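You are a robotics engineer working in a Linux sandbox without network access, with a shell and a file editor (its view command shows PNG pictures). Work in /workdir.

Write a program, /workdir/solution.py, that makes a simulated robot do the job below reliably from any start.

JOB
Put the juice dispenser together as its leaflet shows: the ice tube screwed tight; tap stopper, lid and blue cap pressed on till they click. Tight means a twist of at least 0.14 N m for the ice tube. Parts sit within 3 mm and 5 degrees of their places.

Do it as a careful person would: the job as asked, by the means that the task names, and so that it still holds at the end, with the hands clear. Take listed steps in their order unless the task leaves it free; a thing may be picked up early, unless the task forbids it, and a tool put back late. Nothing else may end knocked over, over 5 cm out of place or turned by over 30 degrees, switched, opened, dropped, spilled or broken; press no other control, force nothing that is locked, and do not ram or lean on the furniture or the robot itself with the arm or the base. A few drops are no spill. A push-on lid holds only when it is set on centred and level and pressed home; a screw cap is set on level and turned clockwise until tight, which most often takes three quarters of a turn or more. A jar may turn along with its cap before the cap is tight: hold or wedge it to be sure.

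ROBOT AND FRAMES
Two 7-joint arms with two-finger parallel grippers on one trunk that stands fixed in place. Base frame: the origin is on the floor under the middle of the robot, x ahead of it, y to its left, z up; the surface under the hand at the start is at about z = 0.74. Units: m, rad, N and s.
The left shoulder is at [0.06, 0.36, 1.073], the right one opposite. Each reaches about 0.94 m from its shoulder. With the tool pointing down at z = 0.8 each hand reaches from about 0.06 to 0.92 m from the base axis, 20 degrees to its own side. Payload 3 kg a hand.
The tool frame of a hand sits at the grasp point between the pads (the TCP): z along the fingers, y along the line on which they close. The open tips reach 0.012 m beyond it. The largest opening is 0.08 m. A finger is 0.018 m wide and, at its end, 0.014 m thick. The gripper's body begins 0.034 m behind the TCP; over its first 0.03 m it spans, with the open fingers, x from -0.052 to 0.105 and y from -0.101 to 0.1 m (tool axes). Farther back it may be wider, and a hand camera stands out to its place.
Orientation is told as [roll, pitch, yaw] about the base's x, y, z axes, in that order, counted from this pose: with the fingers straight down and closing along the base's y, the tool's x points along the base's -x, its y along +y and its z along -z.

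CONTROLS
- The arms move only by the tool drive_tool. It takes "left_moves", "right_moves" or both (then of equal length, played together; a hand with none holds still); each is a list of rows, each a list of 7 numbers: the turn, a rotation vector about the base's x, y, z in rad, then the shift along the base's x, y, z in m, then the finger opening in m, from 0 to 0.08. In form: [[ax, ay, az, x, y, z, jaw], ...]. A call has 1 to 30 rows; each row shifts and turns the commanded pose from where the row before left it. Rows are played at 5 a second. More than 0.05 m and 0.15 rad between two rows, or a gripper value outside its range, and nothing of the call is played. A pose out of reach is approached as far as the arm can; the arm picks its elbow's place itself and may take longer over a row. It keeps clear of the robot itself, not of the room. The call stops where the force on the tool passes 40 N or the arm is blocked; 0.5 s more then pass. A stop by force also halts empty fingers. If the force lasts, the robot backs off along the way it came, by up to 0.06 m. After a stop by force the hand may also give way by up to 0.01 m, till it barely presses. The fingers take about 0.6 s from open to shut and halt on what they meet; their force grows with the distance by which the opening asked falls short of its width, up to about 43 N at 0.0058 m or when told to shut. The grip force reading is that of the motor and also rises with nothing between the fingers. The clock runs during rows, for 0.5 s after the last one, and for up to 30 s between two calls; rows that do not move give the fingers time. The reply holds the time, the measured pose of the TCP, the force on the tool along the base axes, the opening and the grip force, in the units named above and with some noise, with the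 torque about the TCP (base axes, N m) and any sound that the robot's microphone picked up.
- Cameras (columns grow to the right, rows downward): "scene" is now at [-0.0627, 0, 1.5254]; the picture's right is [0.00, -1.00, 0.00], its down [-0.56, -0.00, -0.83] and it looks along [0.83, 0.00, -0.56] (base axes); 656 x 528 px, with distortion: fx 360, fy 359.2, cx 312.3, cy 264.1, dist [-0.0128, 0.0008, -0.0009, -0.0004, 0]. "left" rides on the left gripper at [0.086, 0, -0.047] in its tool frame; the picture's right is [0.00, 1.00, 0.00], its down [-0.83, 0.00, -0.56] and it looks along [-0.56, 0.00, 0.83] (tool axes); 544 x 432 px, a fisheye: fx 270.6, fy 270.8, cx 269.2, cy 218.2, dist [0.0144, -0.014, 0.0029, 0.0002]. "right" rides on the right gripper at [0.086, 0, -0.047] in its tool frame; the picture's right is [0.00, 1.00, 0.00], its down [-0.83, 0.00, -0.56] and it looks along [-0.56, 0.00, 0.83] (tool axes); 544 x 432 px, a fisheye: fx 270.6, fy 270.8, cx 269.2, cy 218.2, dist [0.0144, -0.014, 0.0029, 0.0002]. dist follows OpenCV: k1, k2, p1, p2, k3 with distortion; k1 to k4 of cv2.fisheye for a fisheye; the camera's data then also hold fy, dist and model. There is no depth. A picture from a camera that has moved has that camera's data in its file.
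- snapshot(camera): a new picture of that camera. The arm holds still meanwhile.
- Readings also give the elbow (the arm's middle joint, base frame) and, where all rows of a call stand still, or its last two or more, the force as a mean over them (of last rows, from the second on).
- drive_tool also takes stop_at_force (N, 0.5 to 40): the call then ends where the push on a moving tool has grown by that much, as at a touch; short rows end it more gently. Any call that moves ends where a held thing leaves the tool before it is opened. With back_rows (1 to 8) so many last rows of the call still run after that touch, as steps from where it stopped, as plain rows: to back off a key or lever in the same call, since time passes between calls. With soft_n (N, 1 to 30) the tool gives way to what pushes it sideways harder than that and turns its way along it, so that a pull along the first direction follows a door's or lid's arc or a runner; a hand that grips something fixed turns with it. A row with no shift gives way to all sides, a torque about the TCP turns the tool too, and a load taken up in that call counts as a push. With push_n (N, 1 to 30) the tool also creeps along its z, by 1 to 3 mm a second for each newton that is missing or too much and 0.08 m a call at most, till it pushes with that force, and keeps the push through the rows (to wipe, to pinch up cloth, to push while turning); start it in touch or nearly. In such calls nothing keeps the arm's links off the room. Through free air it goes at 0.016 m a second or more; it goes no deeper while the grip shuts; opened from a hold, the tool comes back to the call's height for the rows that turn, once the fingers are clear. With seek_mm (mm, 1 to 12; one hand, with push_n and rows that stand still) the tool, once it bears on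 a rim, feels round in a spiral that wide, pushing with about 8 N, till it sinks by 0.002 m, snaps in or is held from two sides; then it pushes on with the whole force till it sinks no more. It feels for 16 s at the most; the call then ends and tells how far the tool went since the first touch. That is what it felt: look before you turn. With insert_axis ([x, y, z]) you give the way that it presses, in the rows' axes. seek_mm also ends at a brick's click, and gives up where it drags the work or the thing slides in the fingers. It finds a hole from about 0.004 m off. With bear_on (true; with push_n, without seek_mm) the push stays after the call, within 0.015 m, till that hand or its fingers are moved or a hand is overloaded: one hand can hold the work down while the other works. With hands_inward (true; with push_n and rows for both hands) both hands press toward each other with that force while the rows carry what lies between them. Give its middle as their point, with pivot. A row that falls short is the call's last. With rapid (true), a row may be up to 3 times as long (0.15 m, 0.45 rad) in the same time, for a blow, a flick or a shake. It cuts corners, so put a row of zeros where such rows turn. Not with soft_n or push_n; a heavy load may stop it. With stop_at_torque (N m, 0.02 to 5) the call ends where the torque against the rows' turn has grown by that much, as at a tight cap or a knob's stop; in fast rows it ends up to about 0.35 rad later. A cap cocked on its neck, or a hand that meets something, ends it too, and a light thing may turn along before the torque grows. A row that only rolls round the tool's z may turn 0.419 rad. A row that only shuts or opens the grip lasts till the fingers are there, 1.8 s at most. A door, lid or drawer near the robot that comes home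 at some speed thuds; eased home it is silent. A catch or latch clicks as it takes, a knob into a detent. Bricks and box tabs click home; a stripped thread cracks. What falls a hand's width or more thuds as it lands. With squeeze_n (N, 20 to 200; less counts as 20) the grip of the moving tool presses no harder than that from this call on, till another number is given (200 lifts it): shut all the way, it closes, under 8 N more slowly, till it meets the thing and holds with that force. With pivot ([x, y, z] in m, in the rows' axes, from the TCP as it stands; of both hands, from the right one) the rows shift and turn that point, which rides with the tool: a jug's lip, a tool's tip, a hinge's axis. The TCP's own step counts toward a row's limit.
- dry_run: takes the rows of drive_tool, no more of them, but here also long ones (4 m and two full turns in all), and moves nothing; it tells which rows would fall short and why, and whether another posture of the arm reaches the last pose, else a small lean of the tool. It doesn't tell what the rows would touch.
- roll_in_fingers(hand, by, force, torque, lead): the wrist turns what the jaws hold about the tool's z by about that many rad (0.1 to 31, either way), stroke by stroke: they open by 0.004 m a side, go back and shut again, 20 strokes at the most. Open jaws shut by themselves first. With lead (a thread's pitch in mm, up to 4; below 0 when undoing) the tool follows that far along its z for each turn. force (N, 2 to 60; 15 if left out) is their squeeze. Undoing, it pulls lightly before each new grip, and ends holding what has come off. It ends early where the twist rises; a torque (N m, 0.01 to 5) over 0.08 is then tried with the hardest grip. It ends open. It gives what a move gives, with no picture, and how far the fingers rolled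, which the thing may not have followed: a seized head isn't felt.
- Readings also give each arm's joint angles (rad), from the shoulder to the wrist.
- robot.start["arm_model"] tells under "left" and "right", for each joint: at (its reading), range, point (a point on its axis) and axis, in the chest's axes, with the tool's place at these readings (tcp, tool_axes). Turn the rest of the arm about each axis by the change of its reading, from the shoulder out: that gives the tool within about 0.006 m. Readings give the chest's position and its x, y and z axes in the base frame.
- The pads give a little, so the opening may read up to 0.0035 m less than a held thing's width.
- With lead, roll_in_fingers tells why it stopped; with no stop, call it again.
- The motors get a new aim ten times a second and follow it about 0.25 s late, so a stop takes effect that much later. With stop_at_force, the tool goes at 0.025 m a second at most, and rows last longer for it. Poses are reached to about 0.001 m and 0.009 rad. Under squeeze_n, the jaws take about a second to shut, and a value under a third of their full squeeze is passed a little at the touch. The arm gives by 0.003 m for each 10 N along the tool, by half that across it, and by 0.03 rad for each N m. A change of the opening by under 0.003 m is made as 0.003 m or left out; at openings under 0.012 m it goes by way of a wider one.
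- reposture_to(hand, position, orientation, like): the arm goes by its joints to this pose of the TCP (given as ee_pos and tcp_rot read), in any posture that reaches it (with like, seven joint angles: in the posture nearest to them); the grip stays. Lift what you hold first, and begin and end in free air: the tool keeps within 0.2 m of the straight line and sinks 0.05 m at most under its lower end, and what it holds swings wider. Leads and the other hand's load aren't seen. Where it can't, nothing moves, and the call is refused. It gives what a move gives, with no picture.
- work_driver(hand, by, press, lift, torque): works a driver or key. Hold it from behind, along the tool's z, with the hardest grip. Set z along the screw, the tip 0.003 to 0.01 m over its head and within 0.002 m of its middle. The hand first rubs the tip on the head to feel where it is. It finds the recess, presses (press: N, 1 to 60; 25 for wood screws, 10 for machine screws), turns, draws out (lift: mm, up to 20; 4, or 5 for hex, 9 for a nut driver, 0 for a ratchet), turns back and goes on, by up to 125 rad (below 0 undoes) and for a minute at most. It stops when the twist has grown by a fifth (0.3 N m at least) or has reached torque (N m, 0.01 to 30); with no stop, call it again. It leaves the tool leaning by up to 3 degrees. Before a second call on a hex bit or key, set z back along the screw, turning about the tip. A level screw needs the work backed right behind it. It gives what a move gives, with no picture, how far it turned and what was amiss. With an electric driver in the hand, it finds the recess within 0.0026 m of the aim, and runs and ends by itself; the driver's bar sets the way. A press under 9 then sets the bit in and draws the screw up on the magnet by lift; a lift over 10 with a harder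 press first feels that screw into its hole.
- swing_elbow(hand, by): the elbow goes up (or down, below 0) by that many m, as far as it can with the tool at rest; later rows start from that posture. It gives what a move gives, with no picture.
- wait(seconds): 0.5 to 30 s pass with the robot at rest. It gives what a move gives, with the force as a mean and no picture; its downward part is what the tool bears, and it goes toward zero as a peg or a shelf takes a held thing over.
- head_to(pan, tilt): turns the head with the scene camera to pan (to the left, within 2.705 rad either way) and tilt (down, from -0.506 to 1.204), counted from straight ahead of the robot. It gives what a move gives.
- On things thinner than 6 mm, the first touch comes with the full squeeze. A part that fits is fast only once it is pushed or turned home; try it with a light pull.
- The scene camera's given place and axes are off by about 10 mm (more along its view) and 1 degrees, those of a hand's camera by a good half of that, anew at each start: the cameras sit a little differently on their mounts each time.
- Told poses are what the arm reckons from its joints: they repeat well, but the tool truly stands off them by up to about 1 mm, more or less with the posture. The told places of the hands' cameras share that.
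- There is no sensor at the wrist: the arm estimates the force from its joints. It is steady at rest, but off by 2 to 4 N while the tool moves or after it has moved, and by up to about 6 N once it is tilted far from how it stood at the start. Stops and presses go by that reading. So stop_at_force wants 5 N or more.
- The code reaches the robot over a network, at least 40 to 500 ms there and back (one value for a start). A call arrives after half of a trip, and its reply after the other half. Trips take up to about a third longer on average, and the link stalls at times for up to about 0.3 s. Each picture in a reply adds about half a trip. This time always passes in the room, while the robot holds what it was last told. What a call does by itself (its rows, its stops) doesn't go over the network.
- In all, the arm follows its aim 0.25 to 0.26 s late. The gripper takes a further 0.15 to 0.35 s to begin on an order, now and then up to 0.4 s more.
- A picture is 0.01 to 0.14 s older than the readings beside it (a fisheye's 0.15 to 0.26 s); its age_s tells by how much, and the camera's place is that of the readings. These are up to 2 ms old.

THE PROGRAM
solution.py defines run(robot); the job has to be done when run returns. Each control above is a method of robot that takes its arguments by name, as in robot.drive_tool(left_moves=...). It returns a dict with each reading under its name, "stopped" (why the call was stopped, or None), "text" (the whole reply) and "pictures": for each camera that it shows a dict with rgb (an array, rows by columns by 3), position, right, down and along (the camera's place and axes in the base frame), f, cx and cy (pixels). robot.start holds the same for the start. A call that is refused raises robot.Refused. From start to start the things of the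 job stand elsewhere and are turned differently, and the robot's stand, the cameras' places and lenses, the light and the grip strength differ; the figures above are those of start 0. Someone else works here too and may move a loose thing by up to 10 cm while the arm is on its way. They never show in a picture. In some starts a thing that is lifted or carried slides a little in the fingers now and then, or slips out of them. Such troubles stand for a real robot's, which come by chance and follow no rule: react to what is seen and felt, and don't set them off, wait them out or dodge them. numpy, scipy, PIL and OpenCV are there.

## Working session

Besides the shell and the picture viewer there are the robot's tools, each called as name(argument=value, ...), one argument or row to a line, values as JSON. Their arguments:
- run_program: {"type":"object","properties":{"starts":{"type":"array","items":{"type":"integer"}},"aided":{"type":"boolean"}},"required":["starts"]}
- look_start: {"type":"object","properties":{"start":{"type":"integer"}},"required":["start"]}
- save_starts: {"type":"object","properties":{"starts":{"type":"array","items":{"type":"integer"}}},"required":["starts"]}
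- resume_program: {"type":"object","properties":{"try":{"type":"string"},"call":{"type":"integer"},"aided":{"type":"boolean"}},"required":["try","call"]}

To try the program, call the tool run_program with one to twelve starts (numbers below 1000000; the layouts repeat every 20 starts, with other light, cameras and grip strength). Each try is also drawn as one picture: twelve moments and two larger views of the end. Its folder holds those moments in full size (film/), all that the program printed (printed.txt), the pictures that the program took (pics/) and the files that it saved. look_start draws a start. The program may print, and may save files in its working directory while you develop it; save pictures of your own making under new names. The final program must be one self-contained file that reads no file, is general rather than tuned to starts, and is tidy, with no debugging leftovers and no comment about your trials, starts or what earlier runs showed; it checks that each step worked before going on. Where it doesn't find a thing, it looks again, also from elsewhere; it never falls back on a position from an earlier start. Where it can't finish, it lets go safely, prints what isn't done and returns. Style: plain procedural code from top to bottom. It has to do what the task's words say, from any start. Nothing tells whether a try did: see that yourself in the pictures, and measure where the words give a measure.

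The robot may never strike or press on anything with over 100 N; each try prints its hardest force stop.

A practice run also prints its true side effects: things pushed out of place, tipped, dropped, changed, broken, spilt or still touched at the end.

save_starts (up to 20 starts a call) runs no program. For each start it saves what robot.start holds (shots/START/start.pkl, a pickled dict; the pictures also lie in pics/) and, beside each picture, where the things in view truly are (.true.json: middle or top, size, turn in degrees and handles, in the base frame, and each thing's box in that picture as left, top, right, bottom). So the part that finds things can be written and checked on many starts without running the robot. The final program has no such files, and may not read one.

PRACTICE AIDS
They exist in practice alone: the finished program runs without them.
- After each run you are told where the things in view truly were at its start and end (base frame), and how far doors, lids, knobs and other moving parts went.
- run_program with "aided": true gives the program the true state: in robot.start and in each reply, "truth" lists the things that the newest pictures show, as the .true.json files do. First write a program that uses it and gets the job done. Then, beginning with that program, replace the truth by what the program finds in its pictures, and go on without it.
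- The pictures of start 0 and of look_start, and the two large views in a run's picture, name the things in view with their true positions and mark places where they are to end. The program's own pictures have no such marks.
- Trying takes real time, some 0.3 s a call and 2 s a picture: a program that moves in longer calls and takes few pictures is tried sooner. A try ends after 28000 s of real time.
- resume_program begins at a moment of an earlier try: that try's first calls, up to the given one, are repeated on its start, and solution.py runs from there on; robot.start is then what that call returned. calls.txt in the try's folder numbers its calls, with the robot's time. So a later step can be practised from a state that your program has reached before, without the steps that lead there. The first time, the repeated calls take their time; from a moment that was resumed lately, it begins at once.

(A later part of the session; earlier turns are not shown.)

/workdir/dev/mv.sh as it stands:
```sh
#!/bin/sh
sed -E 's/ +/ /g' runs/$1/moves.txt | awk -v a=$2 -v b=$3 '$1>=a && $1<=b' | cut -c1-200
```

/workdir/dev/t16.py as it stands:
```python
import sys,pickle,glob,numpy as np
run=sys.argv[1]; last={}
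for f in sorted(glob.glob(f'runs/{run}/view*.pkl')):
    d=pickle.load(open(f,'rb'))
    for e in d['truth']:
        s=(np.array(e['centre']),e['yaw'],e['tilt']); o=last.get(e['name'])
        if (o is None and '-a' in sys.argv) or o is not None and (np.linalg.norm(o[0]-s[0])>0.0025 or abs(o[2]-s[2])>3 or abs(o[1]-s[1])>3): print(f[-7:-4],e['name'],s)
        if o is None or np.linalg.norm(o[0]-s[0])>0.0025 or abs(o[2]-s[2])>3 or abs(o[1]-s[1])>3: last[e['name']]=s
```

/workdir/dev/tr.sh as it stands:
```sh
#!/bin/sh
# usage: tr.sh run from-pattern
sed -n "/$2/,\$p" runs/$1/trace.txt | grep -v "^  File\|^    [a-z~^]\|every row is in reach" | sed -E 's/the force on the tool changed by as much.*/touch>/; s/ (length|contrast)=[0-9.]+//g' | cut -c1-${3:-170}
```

run_program(
  starts=[260,261,262,263,264,265],
  aided=true,
)

```text
start 260: the program ran to its end; ended at 190 s after 122 calls; force stops 0; side effects: none; picture: runs/035_start260/film.png
truly, at the start (base frame, m): dispenser stand middle [0.761, 0.157, 0.808], turned 82.0 degrees; drip cup middle [0.653, -0.084, 0.754], turned -92.0 degrees; drip grid middle [0.651, -0.179, 0.773], turned -92.0 degrees; dispenser tank middle [0.757, 0.46, 0.811], turned -91.0 degrees; tap stopper middle [0.721, -0.146, 0.759], turned -92.0 degrees; ice tube middle [0.818, 0.339, 0.828], turned -91.0 degrees; dispenser lid middle [0.81, -0.106, 0.759], turned -92.0 degrees; ice tube cap middle [0.768, -0.228, 0.753], turned -92.0 degrees; dispenser tank tray middle [0.735, 0.421, 0.747], turned -91.0 degrees; dispenser parts tray middle [0.74, -0.152, 0.754], turned -92.0 degrees
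truly, at the end (base frame, m): dispenser stand middle [0.666, 0.133, 0.808], turned -68.0 degrees; drip cup middle [0.609, 0.11, 0.762], turned -65.0 degrees; drip grid middle [0.604, 0.112, 0.775], turned -78.0 degrees; dispenser tank middle [0.757, 0.46, 0.811], turned -91.0 degrees; tap stopper middle [0.721, -0.146, 0.759], turned -92.0 degrees; ice tube middle [0.818, 0.339, 0.828], turned -91.0 degrees; dispenser lid middle [0.81, -0.106, 0.759], turned -92.0 degrees; ice tube cap middle [0.768, -0.228, 0.753], turned -92.0 degrees
Not done: tank, stopper, tube, lid, cap.

start 261: the program ran to its end; ended at 688 s after 301 calls; force stops 2, the hardest at 59 N; side effects: none; picture: runs/035_start261/film.png
truly, at the start (base frame, m): dispenser stand middle [0.493, 0.116, 0.808], turned 63.0 degrees; drip cup middle [0.406, -0.119, 0.754], turned -89.0 degrees; drip grid middle [0.41, -0.213, 0.773], turned -89.0 degrees; dispenser tank middle [0.497, 0.427, 0.811], turned -81.0 degrees; tap stopper middle [0.478, -0.177, 0.759], turned -89.0 degrees; ice tube middle [0.578, 0.318, 0.828], turned -81.0 degrees; dispenser lid middle [0.564, -0.132, 0.759], turned -89.0 degrees; ice tube cap middle [0.53, -0.256, 0.753], turned -89.0 degrees; dispenser parts tray middle [0.498, -0.181, 0.754], turned -89.0 degrees; ripe mango bottle middle [0.585, -0.56, 0.814], turned -40.0 degrees; dispenser tank tray middle [0.482, 0.384, 0.747], turned -81.0 degrees; dispenser leaflet middle [0.783, 0.066, 0.873], turned -89.0 degrees; green mango bottle middle [0.745, -0.56, 0.814], turned 10.0 degrees; green mango bottle middle [0.585, -0.645, 0.814], turned -15.0 degrees
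truly, at the end (base frame, m): dispenser stand middle [0.477, 0.098, 0.808], turned -68.0 degrees; drip cup middle [0.419, 0.073, 0.762], turned -42.0 degrees; drip grid middle [0.422, 0.075, 0.774], turned 13.0 degrees; dispenser tank middle [0.497, 0.427, 0.811], turned -81.0 degrees; tap stopper middle [0.478, -0.177, 0.759], turned -89.0 degrees; ice tube middle [0.578, 0.318, 0.828], turned -81.0 degrees; dispenser lid middle [0.565, -0.132, 0.759], turned -89.0 degrees; ice tube cap middle [0.53, -0.256, 0.753], turned -89.0 degrees; dispenser tank tray middle [0.482, 0.384, 0.747], turned -81.0 degrees; ripe mango bottle middle [0.585, -0.56, 0.814], turned -40.0 degrees; dispenser parts tray middle [0.498, -0.181, 0.754], turned -89.0 degrees; green mango bottle middle [0.585, -0.645, 0.814], turned -15.0 degrees
le: the fingers did not close on the cup
Trouble: the cup is not seen in its place
Trouble: the right hand was stopped: stopped in row 1 (right hand): the force on the tool passed its limit at 59 N (the readings are from after the stop); the commanded pose is now the measured one
Trouble: the right hand was stopped: stopped in row 1 (right hand): the force on the tool passed its limit at 48 N (the readings are from after the stop); the commanded pose is now the measured one
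Trouble: the cup is not where it was
Trouble: the grid is not seen in its place
Not done: tank, stopper, tube, lid, cap.

start 262: the program ran to its end; ended at 564 s after 261 calls; force stops 0; side effects: none; picture: runs/035_start262/film.png
truly, at the start (base frame, m): dispenser stand middle [0.403, 0.067, 0.808], turned -60.0 degrees; drip cup middle [0.354, -0.133, 0.754], turned -90.0 degrees; drip grid middle [0.356, -0.228, 0.773], turned -90.0 degrees; dispenser tank middle [0.465, 0.379, 0.811], turned -92.0 degrees; tap stopper middle [0.424, -0.193, 0.759], turned -90.0 degrees; ice tube middle [0.523, 0.256, 0.828], turned -92.0 degrees; dispenser lid middle [0.512, -0.149, 0.759], turned -90.0 degrees; ice tube cap middle [0.474, -0.272, 0.753], turned -90.0 degrees; dispenser leaflet middle [0.743, 0.042, 0.873], turned -83.0 degrees; dispenser parts tray middle [0.444, -0.197, 0.754], turned -90.0 degrees; ripe mango bottle middle [0.535, -0.61, 0.814], turned -40.0 degrees; dispenser tank tray middle [0.441, 0.34, 0.747], turned -92.0 degrees
truly, at the end (base frame, m): dispenser stand middle [0.416, 0.074, 0.808], turned -59.0 degrees; drip cup middle [0.365, 0.042, 0.762], turned 180.0 degrees; drip grid middle [0.365, 0.041, 0.771], turned 145.0 degrees; dispenser tank middle [0.465, 0.379, 0.811], turned -92.0 degrees; tap stopper middle [0.424, -0.192, 0.759], turned -90.0 degrees; ice tube middle [0.523, 0.256, 0.828], turned -92.0 degrees; dispenser lid middle [0.512, -0.149, 0.759], turned -90.0 degrees; ice tube cap middle [0.474, -0.272, 0.753], turned -90.0 degrees; dispenser tank tray middle [0.441, 0.34, 0.747], turned -92.0 degrees; ripe mango bottle middle [0.535, -0.61, 0.814], turned -40.0 degrees; dispenser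 parts tray middle [0.444, -0.197, 0.754], turned -90.0 degrees
Trouble: the cup is not seen in its place
Trouble: the right hand was stopped: stopped in row 2 (right hand): the force on the tool changed by as much as was asked; the commanded pose now lies on the row's line, as far along as the tool got
Trouble: it found no way there; nothing moved
Trouble: the stand has moved
Trouble: the grid is not seen in its place
Trouble: the right hand fell short of its aim
Trouble: the right hand fell short of its aim
Trouble: the grid is not seen in its place
Not done: tank, stopper, tube, lid, cap.

start 263: the program ran to its end; ended at 866 s after 367 calls; force stops 0; side effects: none; picture: runs/035_start263/film.png
truly, at the start (base frame, m): dispenser stand middle [0.58, 0.116, 0.808], turned -90.0 degrees; drip cup middle [0.447, -0.052, 0.754], turned -85.0 degrees; drip grid middle [0.457, -0.147, 0.773], turned -85.0 degrees; dispenser tank middle [0.552, 0.469, 0.811], turned -88.0 degrees; tap stopper middle [0.522, -0.106, 0.759], turned -85.0 degrees; ice tube middle [0.618, 0.351, 0.828], turned -88.0 degrees; dispenser lid middle [0.606, -0.056, 0.759], turned -85.0 degrees; ice tube cap middle [0.579, -0.181, 0.753], turned -85.0 degrees; ripe mango bottle middle [0.635, -0.51, 0.814], turned -40.0 degrees; dispenser parts tray middle [0.542, -0.109, 0.754], turned -85.0 degrees; green mango bottle middle [0.635, -0.595, 0.814], turned -15.0 degrees; green mango bottle middle [0.795, -0.51, 0.814], turned 10.0 degrees; dispenser tank tray middle [0.531, 0.428, 0.747], turned -88.0 degrees; mango milk bottle middle [0.635, -0.68, 0.814], turned 60.0 degrees; mango milk bottle middle [0.795, -0.595, 0.814], turned 35.0 degrees
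truly, at the end (base frame, m): dispenser stand middle [0.569, 0.151, 0.808], turned -68.0 degrees; drip cup middle [0.513, 0.128, 0.762], turned -36.0 degrees; drip grid middle [0.51, 0.132, 0.774], turned -29.0 degrees; dispenser tank middle [0.552, 0.469, 0.811], turned -88.0 degrees; tap stopper middle [0.522, -0.106, 0.759], turned -85.0 degrees; ice tube middle [0.618, 0.351, 0.828], turned -88.0 degrees; dispenser lid middle [0.606, -0.056, 0.759], turned -85.0 degrees; ice tube cap middle [0.579, -0.181, 0.753], turned -85.0 degrees; dispenser tank tray middle [0.531, 0.428, 0.747], turned -88.0 degrees; ripe mango bottle middle [0.635, -0.51, 0.814], turned -40.0 degrees; green mango bottle middle [0.635, -0.595, 0.814], turned -15.0 degrees
Trouble: the cup is not seen in its place
Trouble: the grid is not seen in its place
Trouble: the grid is not seen in its place
Trouble: the grid is not seen in its place
Trouble: the grid is not seen in its place
Trouble: the grid is not seen in its place
Trouble: the grid is not seen in its place
Trouble: the grid is not seen in its place
Trouble: the grid is not seen in its place
Not done: grid, tank, stopper, tube, lid, cap.

start 264: the program ran to its end; ended at 376 s after 183 calls; force stops 2, the hardest at 94 N; side effects: none; picture: runs/035_start264/film.png
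truly, at the start (base frame, m): dispenser stand middle [0.445, 0.05, 0.808], turned 64.0 degrees; drip cup middle [0.403, -0.154, 0.754], turned -92.0 degrees; drip grid middle [0.403, -0.249, 0.773], turned -92.0 degrees; dispenser tank middle [0.522, 0.366, 0.811], turned -92.0 degrees; tap stopper middle [0.472, -0.216, 0.759], turned -92.0 degrees; ice tube middle [0.581, 0.244, 0.828], turned -92.0 degrees; dispenser lid middle [0.561, -0.176, 0.759], turned -92.0 degrees; ice tube cap middle [0.519, -0.298, 0.753], turned -92.0 degrees; dispenser leaflet middle [0.771, 0.14, 0.873], turned -92.0 degrees; ripe mango bottle middle [0.585, -0.61, 0.814], turned -40.0 degrees; dispenser parts tray middle [0.492, -0.222, 0.754], turned -92.0 degrees; green mango bottle middle [0.585, -0.695, 0.814], turned -15.0 degrees; green mango bottle middle [0.745, -0.61, 0.814], turned 10.0 degrees; dispenser tank tray middle [0.499, 0.327, 0.747], turned -92.0 degrees; mango milk bottle middle [0.745, -0.695, 0.814], turned 35.0 degrees; mango milk bottle middle [0.585, -0.78, 0.814], turned 60.0 degrees
truly, at the end (base frame, m): dispenser stand middle [0.427, 0.048, 0.808], turned -67.0 degrees; drip cup middle [0.421, -0.129, 0.754], turned 144.0 degrees; drip grid middle [0.403, -0.249, 0.773], turned -92.0 degrees; dispenser tank middle [0.522, 0.366, 0.811], turned -92.0 degrees; tap stopper middle [0.472, -0.216, 0.759], turned -92.0 degrees; ice tube middle [0.581, 0.244, 0.828], turned -92.0 degrees; dispenser lid middle [0.561, -0.176, 0.759], turned -92.0 degrees; ice tube cap middle [0.519, -0.298, 0.753], turned -92.0 degrees; dispenser tank tray middle [0.499, 0.327, 0.747], turned -92.0 degrees; dispenser parts tray middle [0.492, -0.222, 0.754], turned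 -92.0 degrees; ripe mango bottle middle [0.585, -0.61, 0.814], turned -40.0 degrees
 hand fell short of its aim
Trouble: it found no way there; nothing moved
Trouble: the right hand was stopped: stopped in row 2 (right hand): the force on the tool passed its limit at 94 N (the readings are from after the stop); the commanded pose is now the measured one
Trouble: the right hand fell short of its aim
Trouble: it found no way there; nothing moved
Trouble: it found no way there; nothing moved
Trouble: the right hand fell short of its aim
Trouble: the right hand fell short of its aim
Trouble: the right hand fell short of its aim
Not done: cup, grid, tank, stopper, tube, lid, cap.

start 265: the program ran to its end; ended at 379 s after 216 calls; force stops 0; side effects: none; picture: runs/035_start265/film.png
truly, at the start (base frame, m): dispenser stand middle [0.413, 0.262, 0.808], turned 140.0 degrees; drip cup middle [0.35, 0.055, 0.754], turned -92.0 degrees; drip grid middle [0.349, -0.04, 0.773], turned -92.0 degrees; dispenser tank middle [0.454, 0.586, 0.811], turned -96.0 degrees; tap stopper middle [0.419, -0.007, 0.759], turned -92.0 degrees; ice tube middle [0.505, 0.46, 0.828], turned -96.0 degrees; dispenser lid middle [0.508, 0.033, 0.759], turned -92.0 degrees; ice tube cap middle [0.466, -0.089, 0.753], turned -92.0 degrees; dispenser leaflet middle [0.729, 0.25, 0.873], turned -93.0 degrees; dispenser parts tray middle [0.438, -0.013, 0.754], turned -92.0 degrees; dispenser tank tray middle [0.428, 0.548, 0.747], turned -96.0 degrees; ripe mango bottle middle [0.535, -0.41, 0.814], turned -40.0 degrees; green mango bottle middle [0.695, -0.41, 0.814], turned 10.0 degrees
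truly, at the end (base frame, m): dispenser stand middle [0.366, 0.257, 0.808], turned -79.0 degrees; drip cup middle [0.349, 0.055, 0.754], turned -87.0 degrees; drip grid middle [0.349, -0.04, 0.773], turned -92.0 degrees; dispenser tank middle [0.454, 0.586, 0.811], turned -96.0 degrees; tap stopper middle [0.419, -0.007, 0.759], turned -92.0 degrees; ice tube middle [0.505, 0.46, 0.828], turned -96.0 degrees; dispenser lid middle [0.508, 0.033, 0.759], turned -92.0 degrees; ice tube cap middle [0.466, -0.089, 0.753], turned -92.0 degrees; ripe mango bottle middle [0.535, -0.41, 0.814], turned -40.0 degrees; green mango bottle middle [0.535, -0.495, 0.814], turned -15.0 degrees; dispenser tank tray middle [0.428, 0.548, 0.747], turned -96.0 degrees; mango milk bottle middle [0.535, -0.58, 0.814], turned 60.0 degrees; green mango bottle middle [0.695, -0.41, 0.814], turned 10.0 degrees; mango milk bottle middle [0.695, -0.495, 0.814], turned 35.0 degrees
ble: the right hand fell short of its aim
Trouble: the right hand fell short of its aim
Trouble: the right hand fell short of its aim
Trouble: the right hand fell short of its aim
Trouble: the right hand fell short of its aim
Trouble: the right hand fell short of its aim
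Trouble: the right hand fell short of its aim
Trouble: the right hand fell short of its aim
Trouble: the right hand fell short of its aim
Trouble: the right hand fell short of its aim
Trouble: the right hand fell short of its aim
Trouble: the right hand fell short of its aim
Not done: cup, grid, tank, stopper, tube, lid, cap.
```

```bash
cd /workdir && sh dev/tr.sh 035_start264 "= cup" 200 | grep -v "is_there\|^\[view" | head -50; echo; sh dev/tr.sh 035_start265 "= cup" 200 | grep -v "is_there\|^\[view" | head -30
```

```text
  ===== cup 
  PLAN {'cup': 'off', 'grid': 'off', 'stop': 'tank', 'done': 1}
    <call 52 drive_tool t=102.9: stopped in row 3 (left hand): touch>
  found stand ERR(-0.5 -0.3 0.4) yaw 0.3 score=1.25 share=0.79
  grasp  how=(-59.1 33.0 9.0) room=8.64 reach=-348.25
  shut  opening=57.10
  LAB bias (8.0 -0.5 0.0)
  grip cup ERR(0.1 -1.7 0.7) tilt 0.9/0 share=0.87 shift=(1.2 -0.4 -0.7) turn=(0.0 1.0 0.4)
  grip cup ERR(0.1 -1.5 0.5) tilt 0.8/1 share=0.86 shift=(-0.4 -0.2 0.2) turn=(0.2 -0.6 0.1)
    <call 78 drive_tool t=145.2: stopped in row 3 (right hand): touch>
  lowered  touched=True proud=(7.9 -1.0 7.2) heard=[]
  seat  off=(5.8 0.3 0.0) turn=(-0.5 -0.0 0.0)
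Trouble: the cup is not seen in its place
  resting cup ERR(-0.2 -0.9 0.6) tilt 10.3/10 share=0.86 lean=10.28
  grasp  how=(56.1 33.0 12.0) room=8.38 reach=-395.17
  shut  opening=56.90
  grip cup ERR(8.9 3.6 7.1) tilt 5.3/61 share=0.37 shift=(-6.3 0.3 -8.5) turn=(-0.3 5.4 -0.1)
    <call 117 drive_tool t=235.3: stopped in row 1 (right hand): the force on the tool passed its limit at 63 N (the readings are from after the stop); the commanded pose is now the measured one>
Trouble: the right hand was stopped: stopped in row 1 (right hand): the force on the tool passed its limit at 63 N (the readings are from after the stop); the commanded pose is now the measured one
    <call 122 drive_tool t=241.1: right hand out of reach, approached as far as the arm can: row 2 (row 2: the arm would meet the robot's body; short by 0.016 m and 0.035 rad)>
    <call 123 drive_tool t=243.2: right hand out of reach, approached as far as the arm can: row 2 (row 2: the arm would meet the robot's body; short by 0.027 m and 0.052 rad)>
Trouble: the right hand fell short of its aim
Trouble: it found no way there; nothing moved
  grip cup ERR(9.2 5.6 -6.1) tilt 0.4/65 share=0.28 shift=(0.7 1.3 0.4) turn=(-0.2 -0.6 -0.2)
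    <call 128 drive_tool t=251.7: stopped in row 2 (right hand): the force on the tool passed its limit at 94 N (the readings are from after the stop); the commanded pose is now the measured one>
Trouble: the right hand was stopped: stopped in row 2 (right hand): the force on the tool passed its limit at 94 N (the readings are from after the stop); the commanded pose is now the measured one
    <call 133 drive_tool t=257.3: right hand out of reach, approached as far as the arm can: row 2 (row 2: the arm would meet the robot's body; short by 0.02 m and 0.035 rad)>
    <call 134 drive_tool t=259.4: right hand out of reach, approached as far as the arm can: row 2 (row 2: the arm would meet the robot's body; short by 0.026 m and 0.052 rad)>
Trouble: the right hand fell short of its aim
Trouble: it found no way there; nothing moved
Trouble: it found no way there; nothing moved
  dry  text=right hand would fall short: row 4, 5, 6, 7, 8 (row 4: joint 7 at its end (1 is at the shoulder); short by 0.093 m and 0.227 rad; another posture of the arm reaches the last pose)
  dry  text=right hand would fall short: row 4, 5, 6, 7, 8 (row 4: joint 3, 7 at its end (1 is at the shoulder); short by 0.085 m and 0.175 rad; another posture of the arm reaches the last pose)
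  dry  text=right hand would fall short: row 4, 5, 6, 7, 8 (row 4: the arm would meet the robot's body; short by 0.074 m and 0.122 rad; another posture of the arm reaches the last pose)
  dry  text=right hand would fall short: row 4, 5, 6, 7, 8 (row 4: joint 3, 7 at its end (1 is at the shoulder); short by 0.111 m and 0.401 rad; another posture of the arm reaches the last pose)
  grip cup ERR(-6.3 -12.3 -11.8) tilt 4.6/65 share=0.37 shift=(0.1 -1.4 7.4) turn=(1.2 -4.3 -0.1)
    <call 147 drive_tool t=280.0: stopped in row 11 (right hand): touch>
  set down cup ERR(-2.7 -8.5 -50.7) tilt 0.1/65 proud=(0.0 0.4 5.2)
  dry  text=right hand would fall short: row 4, 5, 6, 7, 8, 9, 10, 11 (row 4: joint 5, 6 at its end (1 is at the shoulder); short by 0.002 m and 0.175 rad; another posture of the arm reaches the last 
  dry  text=right hand would fall short: row 10, 11 (row 10: joint 5, 6 at its end (1 is at the shoulder); short by 0.049 m and 0.017 rad; another posture of the arm reaches the last pose)
  dry  text=right hand would fall short: row 4, 5, 6, 7, 8, 9, 10, 11 (row 4: joint 5, 6 at its end (1 is at the shoulder); short by 0.001 m and 0.349 rad; another posture of the arm reaches the last 
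  grasp  how=(-39.1 33.0 9.0) room=7.62 reach=-384.09
    <call 156 drive_tool t=292.9: right hand out of reach, approached as far as the arm can: row 7 (row 7: joint 2, 7 at its end (1 is at the shoulder); short by 0.001 m and 0.105 rad)>
    <call 157 drive_tool t=293.8: right hand out of reach, approached as far as the arm can: row 1 (row 1: joint 2, 7 at its end (1 is at the shoulder); short by 0.002 m and 0.122 rad)>
Trouble: the right hand fell short of its aim
    <call 160 drive_tool t=297.1: right hand out of reach, approached as far as the arm can: row 1 (row 1: joint 2, 7 at its end (1 is at the shoulder); short by 0.029 m and 0.0 rad)>
    <call 161 drive_tool t=297.9: right hand out of reach, approached as far as the arm can: row 1 (row 1: joint 2, 7 at its end (1 is at the shoulder); short by 0.026 m and 0.017 rad)>
Trouble: the right hand fell short of its aim
    <call 162 drive_tool t=298.8: right hand out of reach, approached as far as the arm can: row 1 (row 1: the arm would meet the robot's body; short by 0.011 m and 0.017 rad)>
    <call 163 drive_tool t=299.7: right hand out of reach, approached as far as the arm can: row 1 (row 1: the arm would meet the robot's body; short by 0.037 m and 0.087 rad)>

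  ===== cup 
  PLAN {'grid': 'off', 'stop': 'tank', 'done': 1}
  found stand ERR(0.8 -0.3 0.8) yaw -0.0 score=1.34 share=0.84
    <call 66 drive_tool t=127.0: stopped in row 3 (left hand): touch>
  found stand ERR(-0.4 -0.3 0.8) yaw -0.4 score=1.32 share=0.84
  grasp  how=(-5.0 33.0 9.0) room=7.13 reach=-305.99
  shut  opening=57.10
    <call 83 drive_tool t=153.8: right hand out of reach, approached as far as the arm can: row 8 (row 8: the arm would meet the other arm; short by 0.026 m and 0.035 rad)>
    <call 84 drive_tool t=154.7: right hand out of reach, approached as far as the arm can: row 1 (row 1: the arm would meet the other arm; short by 0.026 m and 0.035 rad)>
Trouble: the right hand fell short of its aim
    <call 86 drive_tool t=157.3: right hand out of reach, approached as far as the arm can: row 1 (row 1: the arm would meet the other arm; short by 0.024 m and 0.0 rad)>
    <call 87 drive_tool t=158.2: right hand out of reach, approached as far as the arm can: row 1 (row 1: the arm would meet the other arm; short by 0.024 m and 0.0 rad)>
Trouble: the right hand fell short of its aim
    <call 90 drive_tool t=170.3: right hand out of reach, approached as far as the arm can: row 23 (row 23: the arm would meet the other arm; short by 0.03 m and 0.017 rad)>
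    <call 91 drive_tool t=171.2: right hand out of reach, approached as far as the arm can: row 1 (row 1: the arm would meet the other arm; short by 0.014 m and 0.017 rad)>
Trouble: the right hand fell short of its aim
    <call 93 drive_tool t=173.8: right hand out of reach, approached as far as the arm can: row 1 (row 1: the arm would meet the other arm; short by 0.025 m and 0.0 rad)>
    <call 94 drive_tool t=174.7: right hand out of reach, approached as far as the arm can: row 1 (row 1: the arm would meet the other arm; short by 0.025 m and 0.0 rad)>
Trouble: the right hand fell short of its aim
  grip cup ERR(-0.5 -0.1 0.9) tilt 2.6/3 share=0.76 shift=(-0.2 0.1 -1.6) turn=(-0.5 -2.5 -0.2)
    <call 102 drive_tool t=191.4: stopped in row 12 (right hand): touch>
  set down cup ERR(1.8 0.1 -49.9) tilt 0.1/3 proud=(0.5 0.1 0.3)
  grasp  how=(-5.0 33.0 9.0) room=7.13 reach=-305.99
  shut  opening=56.80
    <call 116 drive_tool t=214.5: right hand out of reach, approached as far as the arm can: row 7 (row 7: the arm would meet the other arm; short by 0.025 m and 0.035 rad)>
    <call 117 drive_tool t=215.4: right hand out of reach, approached as far as the arm can: row 1 (row 1: the arm would meet the other arm; short by 0.026 m and 0.035 rad)>
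Trouble: the right hand fell short of its aim
    <call 119 drive_tool t=218.1: right hand out of reach, approached as far as the arm can: row 1 (row 1: the arm would meet the other arm; short by 0.025 m and 0.0 rad)>
    <call 120 drive_tool t=219.2: right hand out of reach, approached as far as the arm can: row 1 (row 1: the arm would meet the other arm; short by 0.025 m and 0.0 rad)>
Trouble: the right hand fell short of its aim
```

```bash
cd /workdir && sh dev/tr.sh 035_start260 "= cup" 200 | grep -v "is_there\|^\[view" | head -50; echo; sh dev/tr.sh 035_start263 "= cup" 160 | grep -v "is_there\|^\[view" | head -50
```

```text
  ===== cup 
  PLAN {'grid': 'off', 'stop': 'tank', 'done': 1}
  found stand ERR(-0.9 -0.7 1.3) yaw 0.8 score=1.35 share=0.89
    <call 65 drive_tool t=112.6: stopped in row 3 (left hand): touch>
  found stand ERR(-0.3 0.0 0.9) yaw -0.1 score=1.26 share=0.86
  grasp  how=(-5.1 33.0 9.0) room=5.90 reach=-210.82
  shut  opening=57.20
  grip cup ERR(0.6 -0.1 -0.1) tilt 0.6/0 share=0.92 shift=(-0.2 0.0 -0.3) turn=(0.2 -0.6 -0.1)
  grip cup ERR(0.3 -0.4 -0.1) tilt 0.5/0 share=0.92 shift=(0.2 -0.1 -0.4) turn=(-0.1 -0.1 0.3)
    <call 90 drive_tool t=151.8: stopped in row 8 (right hand): touch>
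  lowered  touched=True proud=(0.2 0.9 -0.9) heard=[]
  seat  off=(0.3 -0.3 -0.7) turn=(0.1 -0.3 0.0)
  ===== grid 
  grasp  how=(7.0 33.0 3.5) room=36.94 reach=-264.55
  shut  opening=56.40
  LAB bias (-6.4 1.3 0.0)
  grip grid ERR(0.9 -0.0 -1.0) tilt 1.2/0 share=0.77 shift=(0.1 -0.6 -0.1) turn=(0.1 -1.2 -0.2)
  grip grid ERR(1.1 -0.6 -1.1) tilt 0.3/1 share=0.81 shift=(-0.1 0.2 -0.1) turn=(-0.1 -0.1 0.2)
    <call 113 drive_tool t=179.1: stopped in row 6 (right hand): touch>
  lowered  touched=True proud=(-6.4 1.5 4.8) heard=[]
  seat  off=(-2.2 0.0 1.4) turn=(2.7 -0.2 -0.0)
  ===== tank 
Not done: tank, stopper, tube, lid, cap.
  END dispenser stand (666.0 133.0 808.0) yaw -68.0 tilt 0 [0.74, 0.877]
  END drip cup (609.0 110.0 762.0) yaw -65.0 tilt 0 [0.752, 0.772]
  END drip grid (604.0 112.0 775.0) yaw -78.0 tilt 12 [0.761, 0.788]
  END dispenser tank (757.0 460.0 811.0) yaw -91.0 tilt 0 [0.744, 0.879]
  END tap stopper (721.0 -146.0 759.0) yaw -92.0 tilt 0 [0.744, 0.775]
  END ice tube (818.0 339.0 828.0) yaw -91.0 tilt 0 [0.744, 0.912]
  END dispenser lid (810.0 -106.0 759.0) yaw -92.0 tilt 0 [0.744, 0.774]
  END ice tube cap (768.0 -228.0 753.0) yaw -92.0 tilt 0 [0.744, 0.762]

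  ===== cup 
  PLAN {'cup': 'off', 'grid': 'off', 'stop': 'tank', 'done': 1}
    <call 52 drive_tool t=86.5: stopped in row 4 (left hand): touch>
  grasp  how=(-1.6 33.0 9.0) room=5.45 reach=-347.94
  shut  opening=57.00
  LAB bias (-0.6 -7.3 0.0)
  grip cup ERR(0.1 0.1 -0.5) tilt 0.5/1 share=0.91 shift=(-0.1 0.4 -0.3) turn=(-0.2 -0.2 0.2)
  grip cup ERR(0.5 -0.2 0.0) tilt 0.1/0 share=0.87 shift=(0.3 0.1 -0.1) turn=(0.2 0.1 0.4)
    <call 78 drive_tool t=116.9: stopped in row 5 (right hand): touch>
  lowered  touched=True proud=(-0.1 -6.9 5.4) heard=[]
  seat  off=(3.0 -4.2 0.7) turn=(-4.8 -1.8 -0.0)
Trouble: the cup is not seen in its place
  resting cup ERR(1.4 -0.3 0.2) tilt 7.3/7 share=0.83 lean=7.34
  grasp  how=(-16.0 33.0 9.0) room=5.84 reach=-138.33
  shut  opening=57.00
  grip cup ERR(1.0 -0.2 0.1) tilt 0.4/1 share=0.86 shift=(-0.0 -0.3 -0.4) turn=(0.5 -0.1 -0.1)
  grip cup ERR(-0.2 -0.4 -0.3) tilt 0.4/1 share=0.86 shift=(0.4 -0.0 -0.2) turn=(0.3 -0.1 -0.2)
    <call 123 drive_tool t=222.2: stopped in row 8 (right hand): touch>
  lowered  touched=True proud=(-0.1 0.1 -0.3) heard=[]
  seat  off=(0.7 0.1 -0.3) turn=(-0.2 -0.4 -0.0)
  ===== grid 
  grasp  how=(-41.9 33.0 3.5) room=15.77 reach=-343.13
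  shut  opening=57.00
  LAB bias (-3.0 3.6 0.0)
  grip grid ERR(0.6 0.4 -1.0) tilt 1.8/1 share=0.78 shift=(0.0 -0.7 0.1) turn=(0.2 -1.3 -0.1)
  grip grid ERR(1.0 -0.1 -0.3) tilt 0.3/2 share=0.75 shift=(-0.2 0.5 0.2) turn=(-0.3 0.0 0.2)
    <call 146 drive_tool t=248.2: stopped in row 6 (right hand): touch>
  lowered  touched=True proud=(-3.5 4.5 5.3) heard=[]
  seat  off=(0.5 3.7 -3.3) turn=(-0.3 2.1 -0.0)
Trouble: the grid is not seen in its place
  resting grid ERR(0.1 -0.7 0.8) tilt 12.6/13 share=0.83 lean=12.64
    <call 172 drive_tool t=318.6: stopped in row 12 (right hand): touch>
  seat  off=(-0.9 3.5 -3.6) turn=(1.0 2.2 0.0)
Trouble: the grid is not seen in its place
  resting grid ERR(0.8 -0.7 0.1) tilt 11.4/12 share=0.85 lean=11.39
    <call 200 drive_tool t=405.2: stopped in row 11 (right hand): touch>
  seat  off=(-0.1 3.4 -4.0) turn=(0.7 2.3 0.0)
Trouble: the grid is not seen in its place
  resting grid ERR(0.2 -0.7 -0.2) tilt 11.7/12 share=0.86 lean=11.73
    <call 227 drive_tool t=478.2: stopped in row 11 (right hand): touch>
  seat  off=(-0.4 3.0 -3.0) turn=(1.3 3.3 0.0)
Trouble: the grid is not seen in its place
  resting grid ERR(0.1 0.4 0.6) tilt 11.8/12 share=0.86 lean=11.82
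    <call 254 drive_tool t=551.0: stopped in row 11 (right hand): touch>
  seat  off=(-0.3 3.1 -3.7) turn=(1.4 1.7 0.0)
Trouble: the grid is not seen in its place
  resting grid ERR(0.3 -0.0 0.2) tilt 11.2/12 share=0.87 lean=11.20
    <call 282 drive_tool t=636.5: stopped in row 12 (right hand): touch>
  seat  off=(0.0 3.5 -3.9) turn=(1.5 1.3 0.0)
Trouble: the grid is not seen in its place
```

```bash
cd /workdir && sh dev/mv.sh 035_start264 100 135; python3 dev/t16.py 035_start264 | grep -v bottle | head -20; echo; sh dev/mv.sh 035_start265 66 86; echo; sh dev/mv.sh 035_start263 168 178
```

```text
103 drive r t=217.7 (365.3 28.0 897.5) rot(-10.8 -38.4 62.5) open 73.2 grip 0 F(1.0 0.9 -0.9) M[ 0.08 0.07 -0.04] q[-0.12 0.23 0.9 2.43 -2.4 0.18 2.04] {}
104 drive r t=218.6 (366.9 28.5 853.1) rot(-11.0 -38.5 62.6) open 73.2 grip 0 F(1.0 0.7 0.2) M[ 0.06 0.16 -0.08] q[-0.2 0.45 0.97 2.44 -2.44 0.36 1.94] {}
107 drive r t=221.1 (372.8 25.2 818.0) rot(-10.9 -38.4 62.5) open 73.2 grip 0 F(0.4 -0.3 -1.8) M[0.23 0.12 0.01] q[-0.24 0.62 0.97 2.44 -2.49 0.48 1.87] {}
108 drive r t=223.3 (377.2 22.3 783.5) rot(-10.7 -38.7 62.3) open 73.2 grip 0 F(0.7 -0.4 1.1) M[0.06 0.26 0.07] q[-0.39 0.92 1.03 2.44 -2.54 0.66 1.66] {'stop_at_force': 8}
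109 drive r t=225.2 (377.2 22.2 783.6) rot(-10.7 -38.8 62.3) open 56.9 grip 19 F(0.7 -0.4 1.0) M[0.06 0.26 0.07] q[-0.39 0.92 1.03 2.44 -2.54 0.66 1.66] {'squeeze_n': 20}
110 drive r t=226.4 (376.7 22.1 818.7) rot(-10.7 -38.7 62.2) open 56.9 grip 20 F(1.5 -1.0 -1.5) M[ 0.25 0.14 -0.02] q[-0.45 0.83 1.12 2.47 -2.45 0.61 1.63] {}
111 drive r t=227.9 (376.6 21.6 923.5) rot(-10.6 -38.7 62.2) open 56.8 grip 19 F(1.2 0.1 -1.9) M[ 0.19 0.25 -0.11] q[-0.7 0.5 1.43 2.52 -2.11 0.38 1.52] {}
112 drive r t=230.0 (322.4 0.3 924.1) rot(0.2 -33.2 23.6) open 56.8 grip 19 F(1.5 0.3 -0.2) M[0.17 0.27 0.02] q[-0.9 0.44 1.79 2.68 -1.67 0.63 1.86] {}
113 drive r t=231.3 (321.0 1.6 843.8) rot(-0.2 -33.3 23.5) open 56.9 grip 20 F(0.7 -0.1 -0.4) M[0.1 0.16 0.04] q[-0.47 0.64 1.32 2.63 -2. 0.8 2.08] {}
116 drive r t=234.2 (340.0 8.9 789.8) rot(-0.2 -38.7 24.0) open 57.1 grip 20 F(-0.7 1.6 18.8) M[0.23 0.2 0. ] q[-0.42 1.01 1.19 2.59 -2.34 1.11 2.07] {}
117 drive r t=235.3 (340.2 8.2 786.3) rot(-0.4 -38.5 24.0) open 57.5 grip 22 F(0.1 -0.4 -1.0) M[0.17 0.19 0.1 ] q[-0.42 1.02 1.18 2.59 -2.34 1.11 2.07] {}
119 drive r t=237.8 (340.4 7.6 811.4) rot(-0.4 -38.4 24.0) open 57.5 grip 22 F(0.1 0.0 -2.5) M[ 0.23 -0.02 -0.1 ] q[-0.52 1.08 1.28 2.63 -2.3 1.17 1.97] {}
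120 drive r t=238.9 (306.4 -6.6 815.6) rot(-0.1 -38.8 23.9) open 57.5 grip 22 F(1.7 -0.3 0.6) M[0.16 0.3 0.17] q[-0.58 1.21 1.31 2.74 -2.35 1.32 1.96] {}
121 drive r t=240.0 (305.0 -6.8 866.8) rot(-0.1 -38.7 23.9) open 57.5 grip 22 F(2.0 0.8 -0.6) M[ 0.06 0.2 -0.06] q[-0.67 1.18 1.49 2.78 -2.2 1.33 1.89] {}
122 drive r t=241.1 (314.0 -39.2 886.9) rot(-0.2 -35.2 21.8) open 57.5 grip 22 F(0.7 0.1 0.0) M[0.19 0.15 0.06] q[-0.84 1.2 1.58 2.84 -2.08 1.31 1.79] {}
123 drive r t=243.2 (320.3 -66.1 904.1) rot(-0.1 -32.5 20.4) open 57.5 grip 22 F(0.5 1.4 -0.7) M[-0.06 0.08 -0.02] q[-1.14 0.54 1.87 2.83 -1.8 0.67 1.9 ] {}
124 drive r t=245.7 (319.5 -66.2 1119.9) rot(-0.1 -32.5 20.1) open 57.5 grip 22 F(-0.3 0.2 -2.3) M[ 0.23 0.02 -0.03] q[-1.38 1. 2.48 2.71 -1.12 1.16 1.32] {}
125 drive r t=248.7 (321.2 -0.3 832.7) rot(-0.2 -38.5 23.8) open 57.5 grip 22 F(1.2 -0.3 -0.1) M[0.1 0.24 0.07] q[-0.52 0.89 1.34 2.68 -2.2 1.06 2.07] {}
128 drive r t=251.7 (340.2 6.6 785.7) rot(-0.3 -38.2 23.9) open 57.5 grip 22 F(1.1 -1.3 -0.9) M[0.14 0.29 0.02] q[-0.46 1.1 1.2 2.6 -2.36 1.17 2.01] {}
130 drive r t=254.2 (340.7 6.9 810.7) rot(-0.4 -38.2 23.9) open 57.5 grip 22 F(0.4 -1.2 -0.7) M[0.2 0.06 0. ] q[-0.54 1.14 1.28 2.63 -2.32 1.21 1.94] {}
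131 drive r t=255.2 (306.1 -8.4 816.6) rot(-0.3 -38.2 23.8) open 57.5 grip 22 F(1.2 -0.2 -0.9) M[0.09 0.09 0.03] q[-0.58 1.19 1.32 2.74 -2.33 1.31 1.96] {}
132 drive r t=256.2 (305.8 -8.6 865.7) rot(-0.3 -38.2 23.8) open 57.5 grip 22 F(1.9 -0.9 -0.8) M[0.17 0.27 0.08] q[-0.67 1.17 1.49 2.78 -2.18 1.32 1.89] {}
133 drive r t=257.3 (314.7 -41.9 886.2) rot(-0.1 -35.0 21.7) open 57.5 grip 22 F(0.2 0.2 -0.3) M[ 0.02 0.24 -0.1 ] q[-0.85 1.19 1.58 2.84 -2.08 1.29 1.79] {}
134 drive r t=259.4 (321.8 -68.8 903.4) rot(-0.2 -32.1 20.1) open 57.5 grip 22 F(0.5 0.5 -1.0) M[ 0.1 0.12 -0.02] q[-1.15 0.53 1.87 2.83 -1.79 0.66 1.9 ] {}
135 drive r t=261.8 (321.1 -68.3 1120.3) rot(-0.1 -32.0 20.1) open 57.5 grip 22 F(0.4 -0.8 -2.0) M[ 0.28 -0.04 -0.05] q[-1.38 1. 2.47 2.71 -1.12 1.16 1.31] {}
012 dispenser stand (array([0.427, 0.048, 0.808]), -67.0, 0)
014 drip cup (array([0.326, 0.002, 0.827]), -9.0, 0)
015 drip cup (array([0.38 , 0.023, 0.778]), -9.0, 1)
016 drip cup (array([0.378, 0.023, 0.766]), -10.0, 10)
022 drip cup (array([ 0.313, -0.001,  0.83 ]), -58.0, 61)
023 drip cup (array([ 0.312, -0.004,  0.832]), -56.0, 65)
024 drip cup (array([ 0.405, -0.146,  0.811]), 156.0, 65)
025 drip cup (array([ 0.421, -0.129,  0.754]), 144.0, 0)

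66 drive l t=127.0 (347.1 256.2 883.0) rot(-0.3 -0.1 19.0) open 30.0 grip 34 F(-2.0 -0.9 -2.0) M[-0.32 -0.23 -0.36] q[ 0.49 -0.34 -0.18 3.02 -0.13 0.46 0.76] {'stop_at_force': 10}
67 drive l t=128.3 (347.9 256.8 882.8) rot(-0.2 -0.1 19.5) open 49.8 grip 0 F(-0.1 1.3 1.4) M[-0.14 0.02 0. ] q[ 0.48 -0.34 -0.18 3.02 -0.13 0.45 0.77] {}
68 drive l t=129.4 (347.8 256.8 942.3) rot(-0.2 -0.1 19.5) open 49.8 grip 0 F(0.5 -0.3 -0.1) M[-0.09 0.17 -0.03] q[ 0.47 -0.56 -0.16 2.98 -0.13 0.72 0.77] {}
69 drive l t=130.3 (347.6 256.6 950.3) rot(-0.2 -0.1 19.5) open 49.8 grip 0 F(-1.9 0.0 -2.5) M[-0.1 -0.03 -0.15] q[ 0.47 -0.59 -0.15 2.97 -0.12 0.75 0.77] {}
70 drive l t=131.7 (356.9 277.2 979.9) rot(0.0 0.2 -0.2) open 49.8 grip 0 F(-0.4 0.9 0.1) M[-0.13 0.01 -0.04] q[ 0.49 -0.66 -0.25 2.92 -0.2 0.88 0.42] {}
73 drive l t=138.7 (400.0 628.7 1101.1) rot(-0.2 0.0 -0.1) open 49.8 grip 0 F(-1.0 -0.2 -0.1) M[ 0.09 0.03 -0.33] q[ 0.24 -0.55 -0.8 2.36 -0.41 1.21 -0.33] {}
74 repos l t=140.4 (400.3 628.1 1100.0) rot(0.0 -0.1 -0.1) open 49.8 grip 0 F(-0.3 0.5 2.4) M[-0.14 -0.1 -0.04] q[-0.25 -0.4 -0.38 2.38 -0.16 1.14 -0.54] {'position': [0.4, 0.6283158035526156, 1.1], '
76 drive r t=144.0 (351.1 54.4 838.6) rot(-0.2 -33.1 -5.1) open 72.0 grip 0 F(0.5 -0.2 -2.7) M[0.24 0. 0.1 ] q[-0.94 -0.66 2.08 2.51 -0.02 0.15 1.4 ] {}
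79 drive r t=146.5 (349.7 53.5 803.3) rot(-0.1 -33.2 -5.0) open 72.0 grip 0 F(0.7 -1.5 -2.1) M[0.4 0.17 0.19] q[-1.03 -0.73 2.2 2.48 0.01 0.08 1.42] {}
80 drive r t=148.6 (352.0 53.9 769.8) rot(0.2 -32.8 -5.1) open 72.0 grip 0 F(1.0 -0.3 -2.1) M[0.33 0.05 0.17] q[-1.12 -0.8 2.3 2.45 0.03 0.02 1.43] {'stop_at_force': 8}
81 drive r t=150.4 (352.0 53.9 769.9) rot(0.2 -32.8 -5.1) open 57.1 grip 20 F(1.1 -0.6 -2.1) M[0.34 0.06 0.19] q[-1.12 -0.8 2.3 2.45 0.03 0.02 1.43] {'squeeze_n': 20}
82 drive r t=151.4 (351.1 53.5 804.8) rot(0.2 -32.7 -5.1) open 57.1 grip 20 F(-0.3 0.2 -1.4) M[ 0.38 -0.03 -0.07] q[-1.04 -0.72 2.2 2.48 0.02 0.08 1.4 ] {}
83 drive r t=153.8 (264.8 213.5 837.4) rot(0.4 -32.6 8.5) open 57.1 grip 20 F(2.5 0.5 -1.6) M[ 0.25 0.09 -0.05] q[-0.97 -0.75 2.28 2.15 -0.03 0.3 1.38] {}
84 drive r t=154.7 (265.1 213.2 837.3) rot(0.3 -32.7 8.5) open 57.1 grip 20 F(2.0 1.2 -0.7) M[ 0.14 0.12 -0.12] q[-0.97 -0.75 2.28 2.15 -0.03 0.3 1.38] {}
86 drive r t=157.3 (265.3 213.1 838.3) rot(0.4 -32.7 8.5) open 57.1 grip 20 F(0.8 0.8 -1.2) M[ 0.2 -0.02 -0.08] q[-0.97 -0.75 2.28 2.15 -0.03 0.31 1.38] {}

168 drive r t=296.4 (509.8 136.3 908.9) rot(-0.1 5.2 60.0) open 73.0 grip 0 F(0.4 -0.6 -0.1) M[ 0.08 -0.09 0.02] q[ 1.01 0.6 -0.2 1.63 0.11 1.01 -0.27] {}
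171 drive r t=315.6 (508.0 133.6 826.2) rot(-0.2 -33.3 22.2) open 12.9 grip 0 F(-2.2 1.4 -0.3) M[-0.2 -0.29 0.11] q[ 1.43 0.75 -0.53 2.06 0.33 -0.05 0.39] {}
172 drive r t=318.6 (507.6 133.6 798.4) rot(0.1 -33.2 22.4) open 0.0 grip 0 F(-2.7 0.8 3.2) M[-0.14 -0.15 0.23] q[ 1.38 0.81 -0.48 2.04 0.33 -0.1 0.39] {'stop_at_force': 5}
173 drive r t=321.5 (513.4 127.7 796.9) rot(0.2 -33.2 22.4) open 0.0 grip 0 F(-5.9 3.2 4.3) M[-0.2 -0.32 0.08] q[ 1.35 0.8 -0.46 2.04 0.32 -0.11 0.38] {'push_n': 6, 'insert_axis': [0, 0, -1]}
174 drive r t=322.4 (513.4 127.3 818.8) rot(0.0 -33.2 22.5) open 0.0 grip 0 F(-2.1 0.9 -2.3) M[ 0. -0.4 0.11] q[ 1.38 0.75 -0.5 2.06 0.32 -0.08 0.37] {}
175 drive r t=323.1 (513.3 127.7 822.4) rot(0.0 -33.2 22.5) open 0.0 grip 0 F(-1.9 0.5 -2.3) M[ 0.06 -0.33 0.13] q[ 1.39 0.75 -0.5 2.06 0.32 -0.07 0.37] {}
176 drive r t=323.9 (484.4 113.9 827.1) rot(0.7 -33.2 22.0) open 0.0 grip 0 F(-0.7 1.3 0.7) M[-0.2 -0.06 0.11] q[ 1.45 0.69 -0.52 2.18 0.33 -0.12 0.38] {}
177 drive r t=324.9 (482.3 115.5 876.9) rot(0.2 -33.0 22.5) open 0.0 grip 0 F(-2.5 1.7 -0.6) M[-0.16 -0.22 0.08] q[ 1.58 0.59 -0.66 2.21 0.32 -0.02 0.37] {}
```

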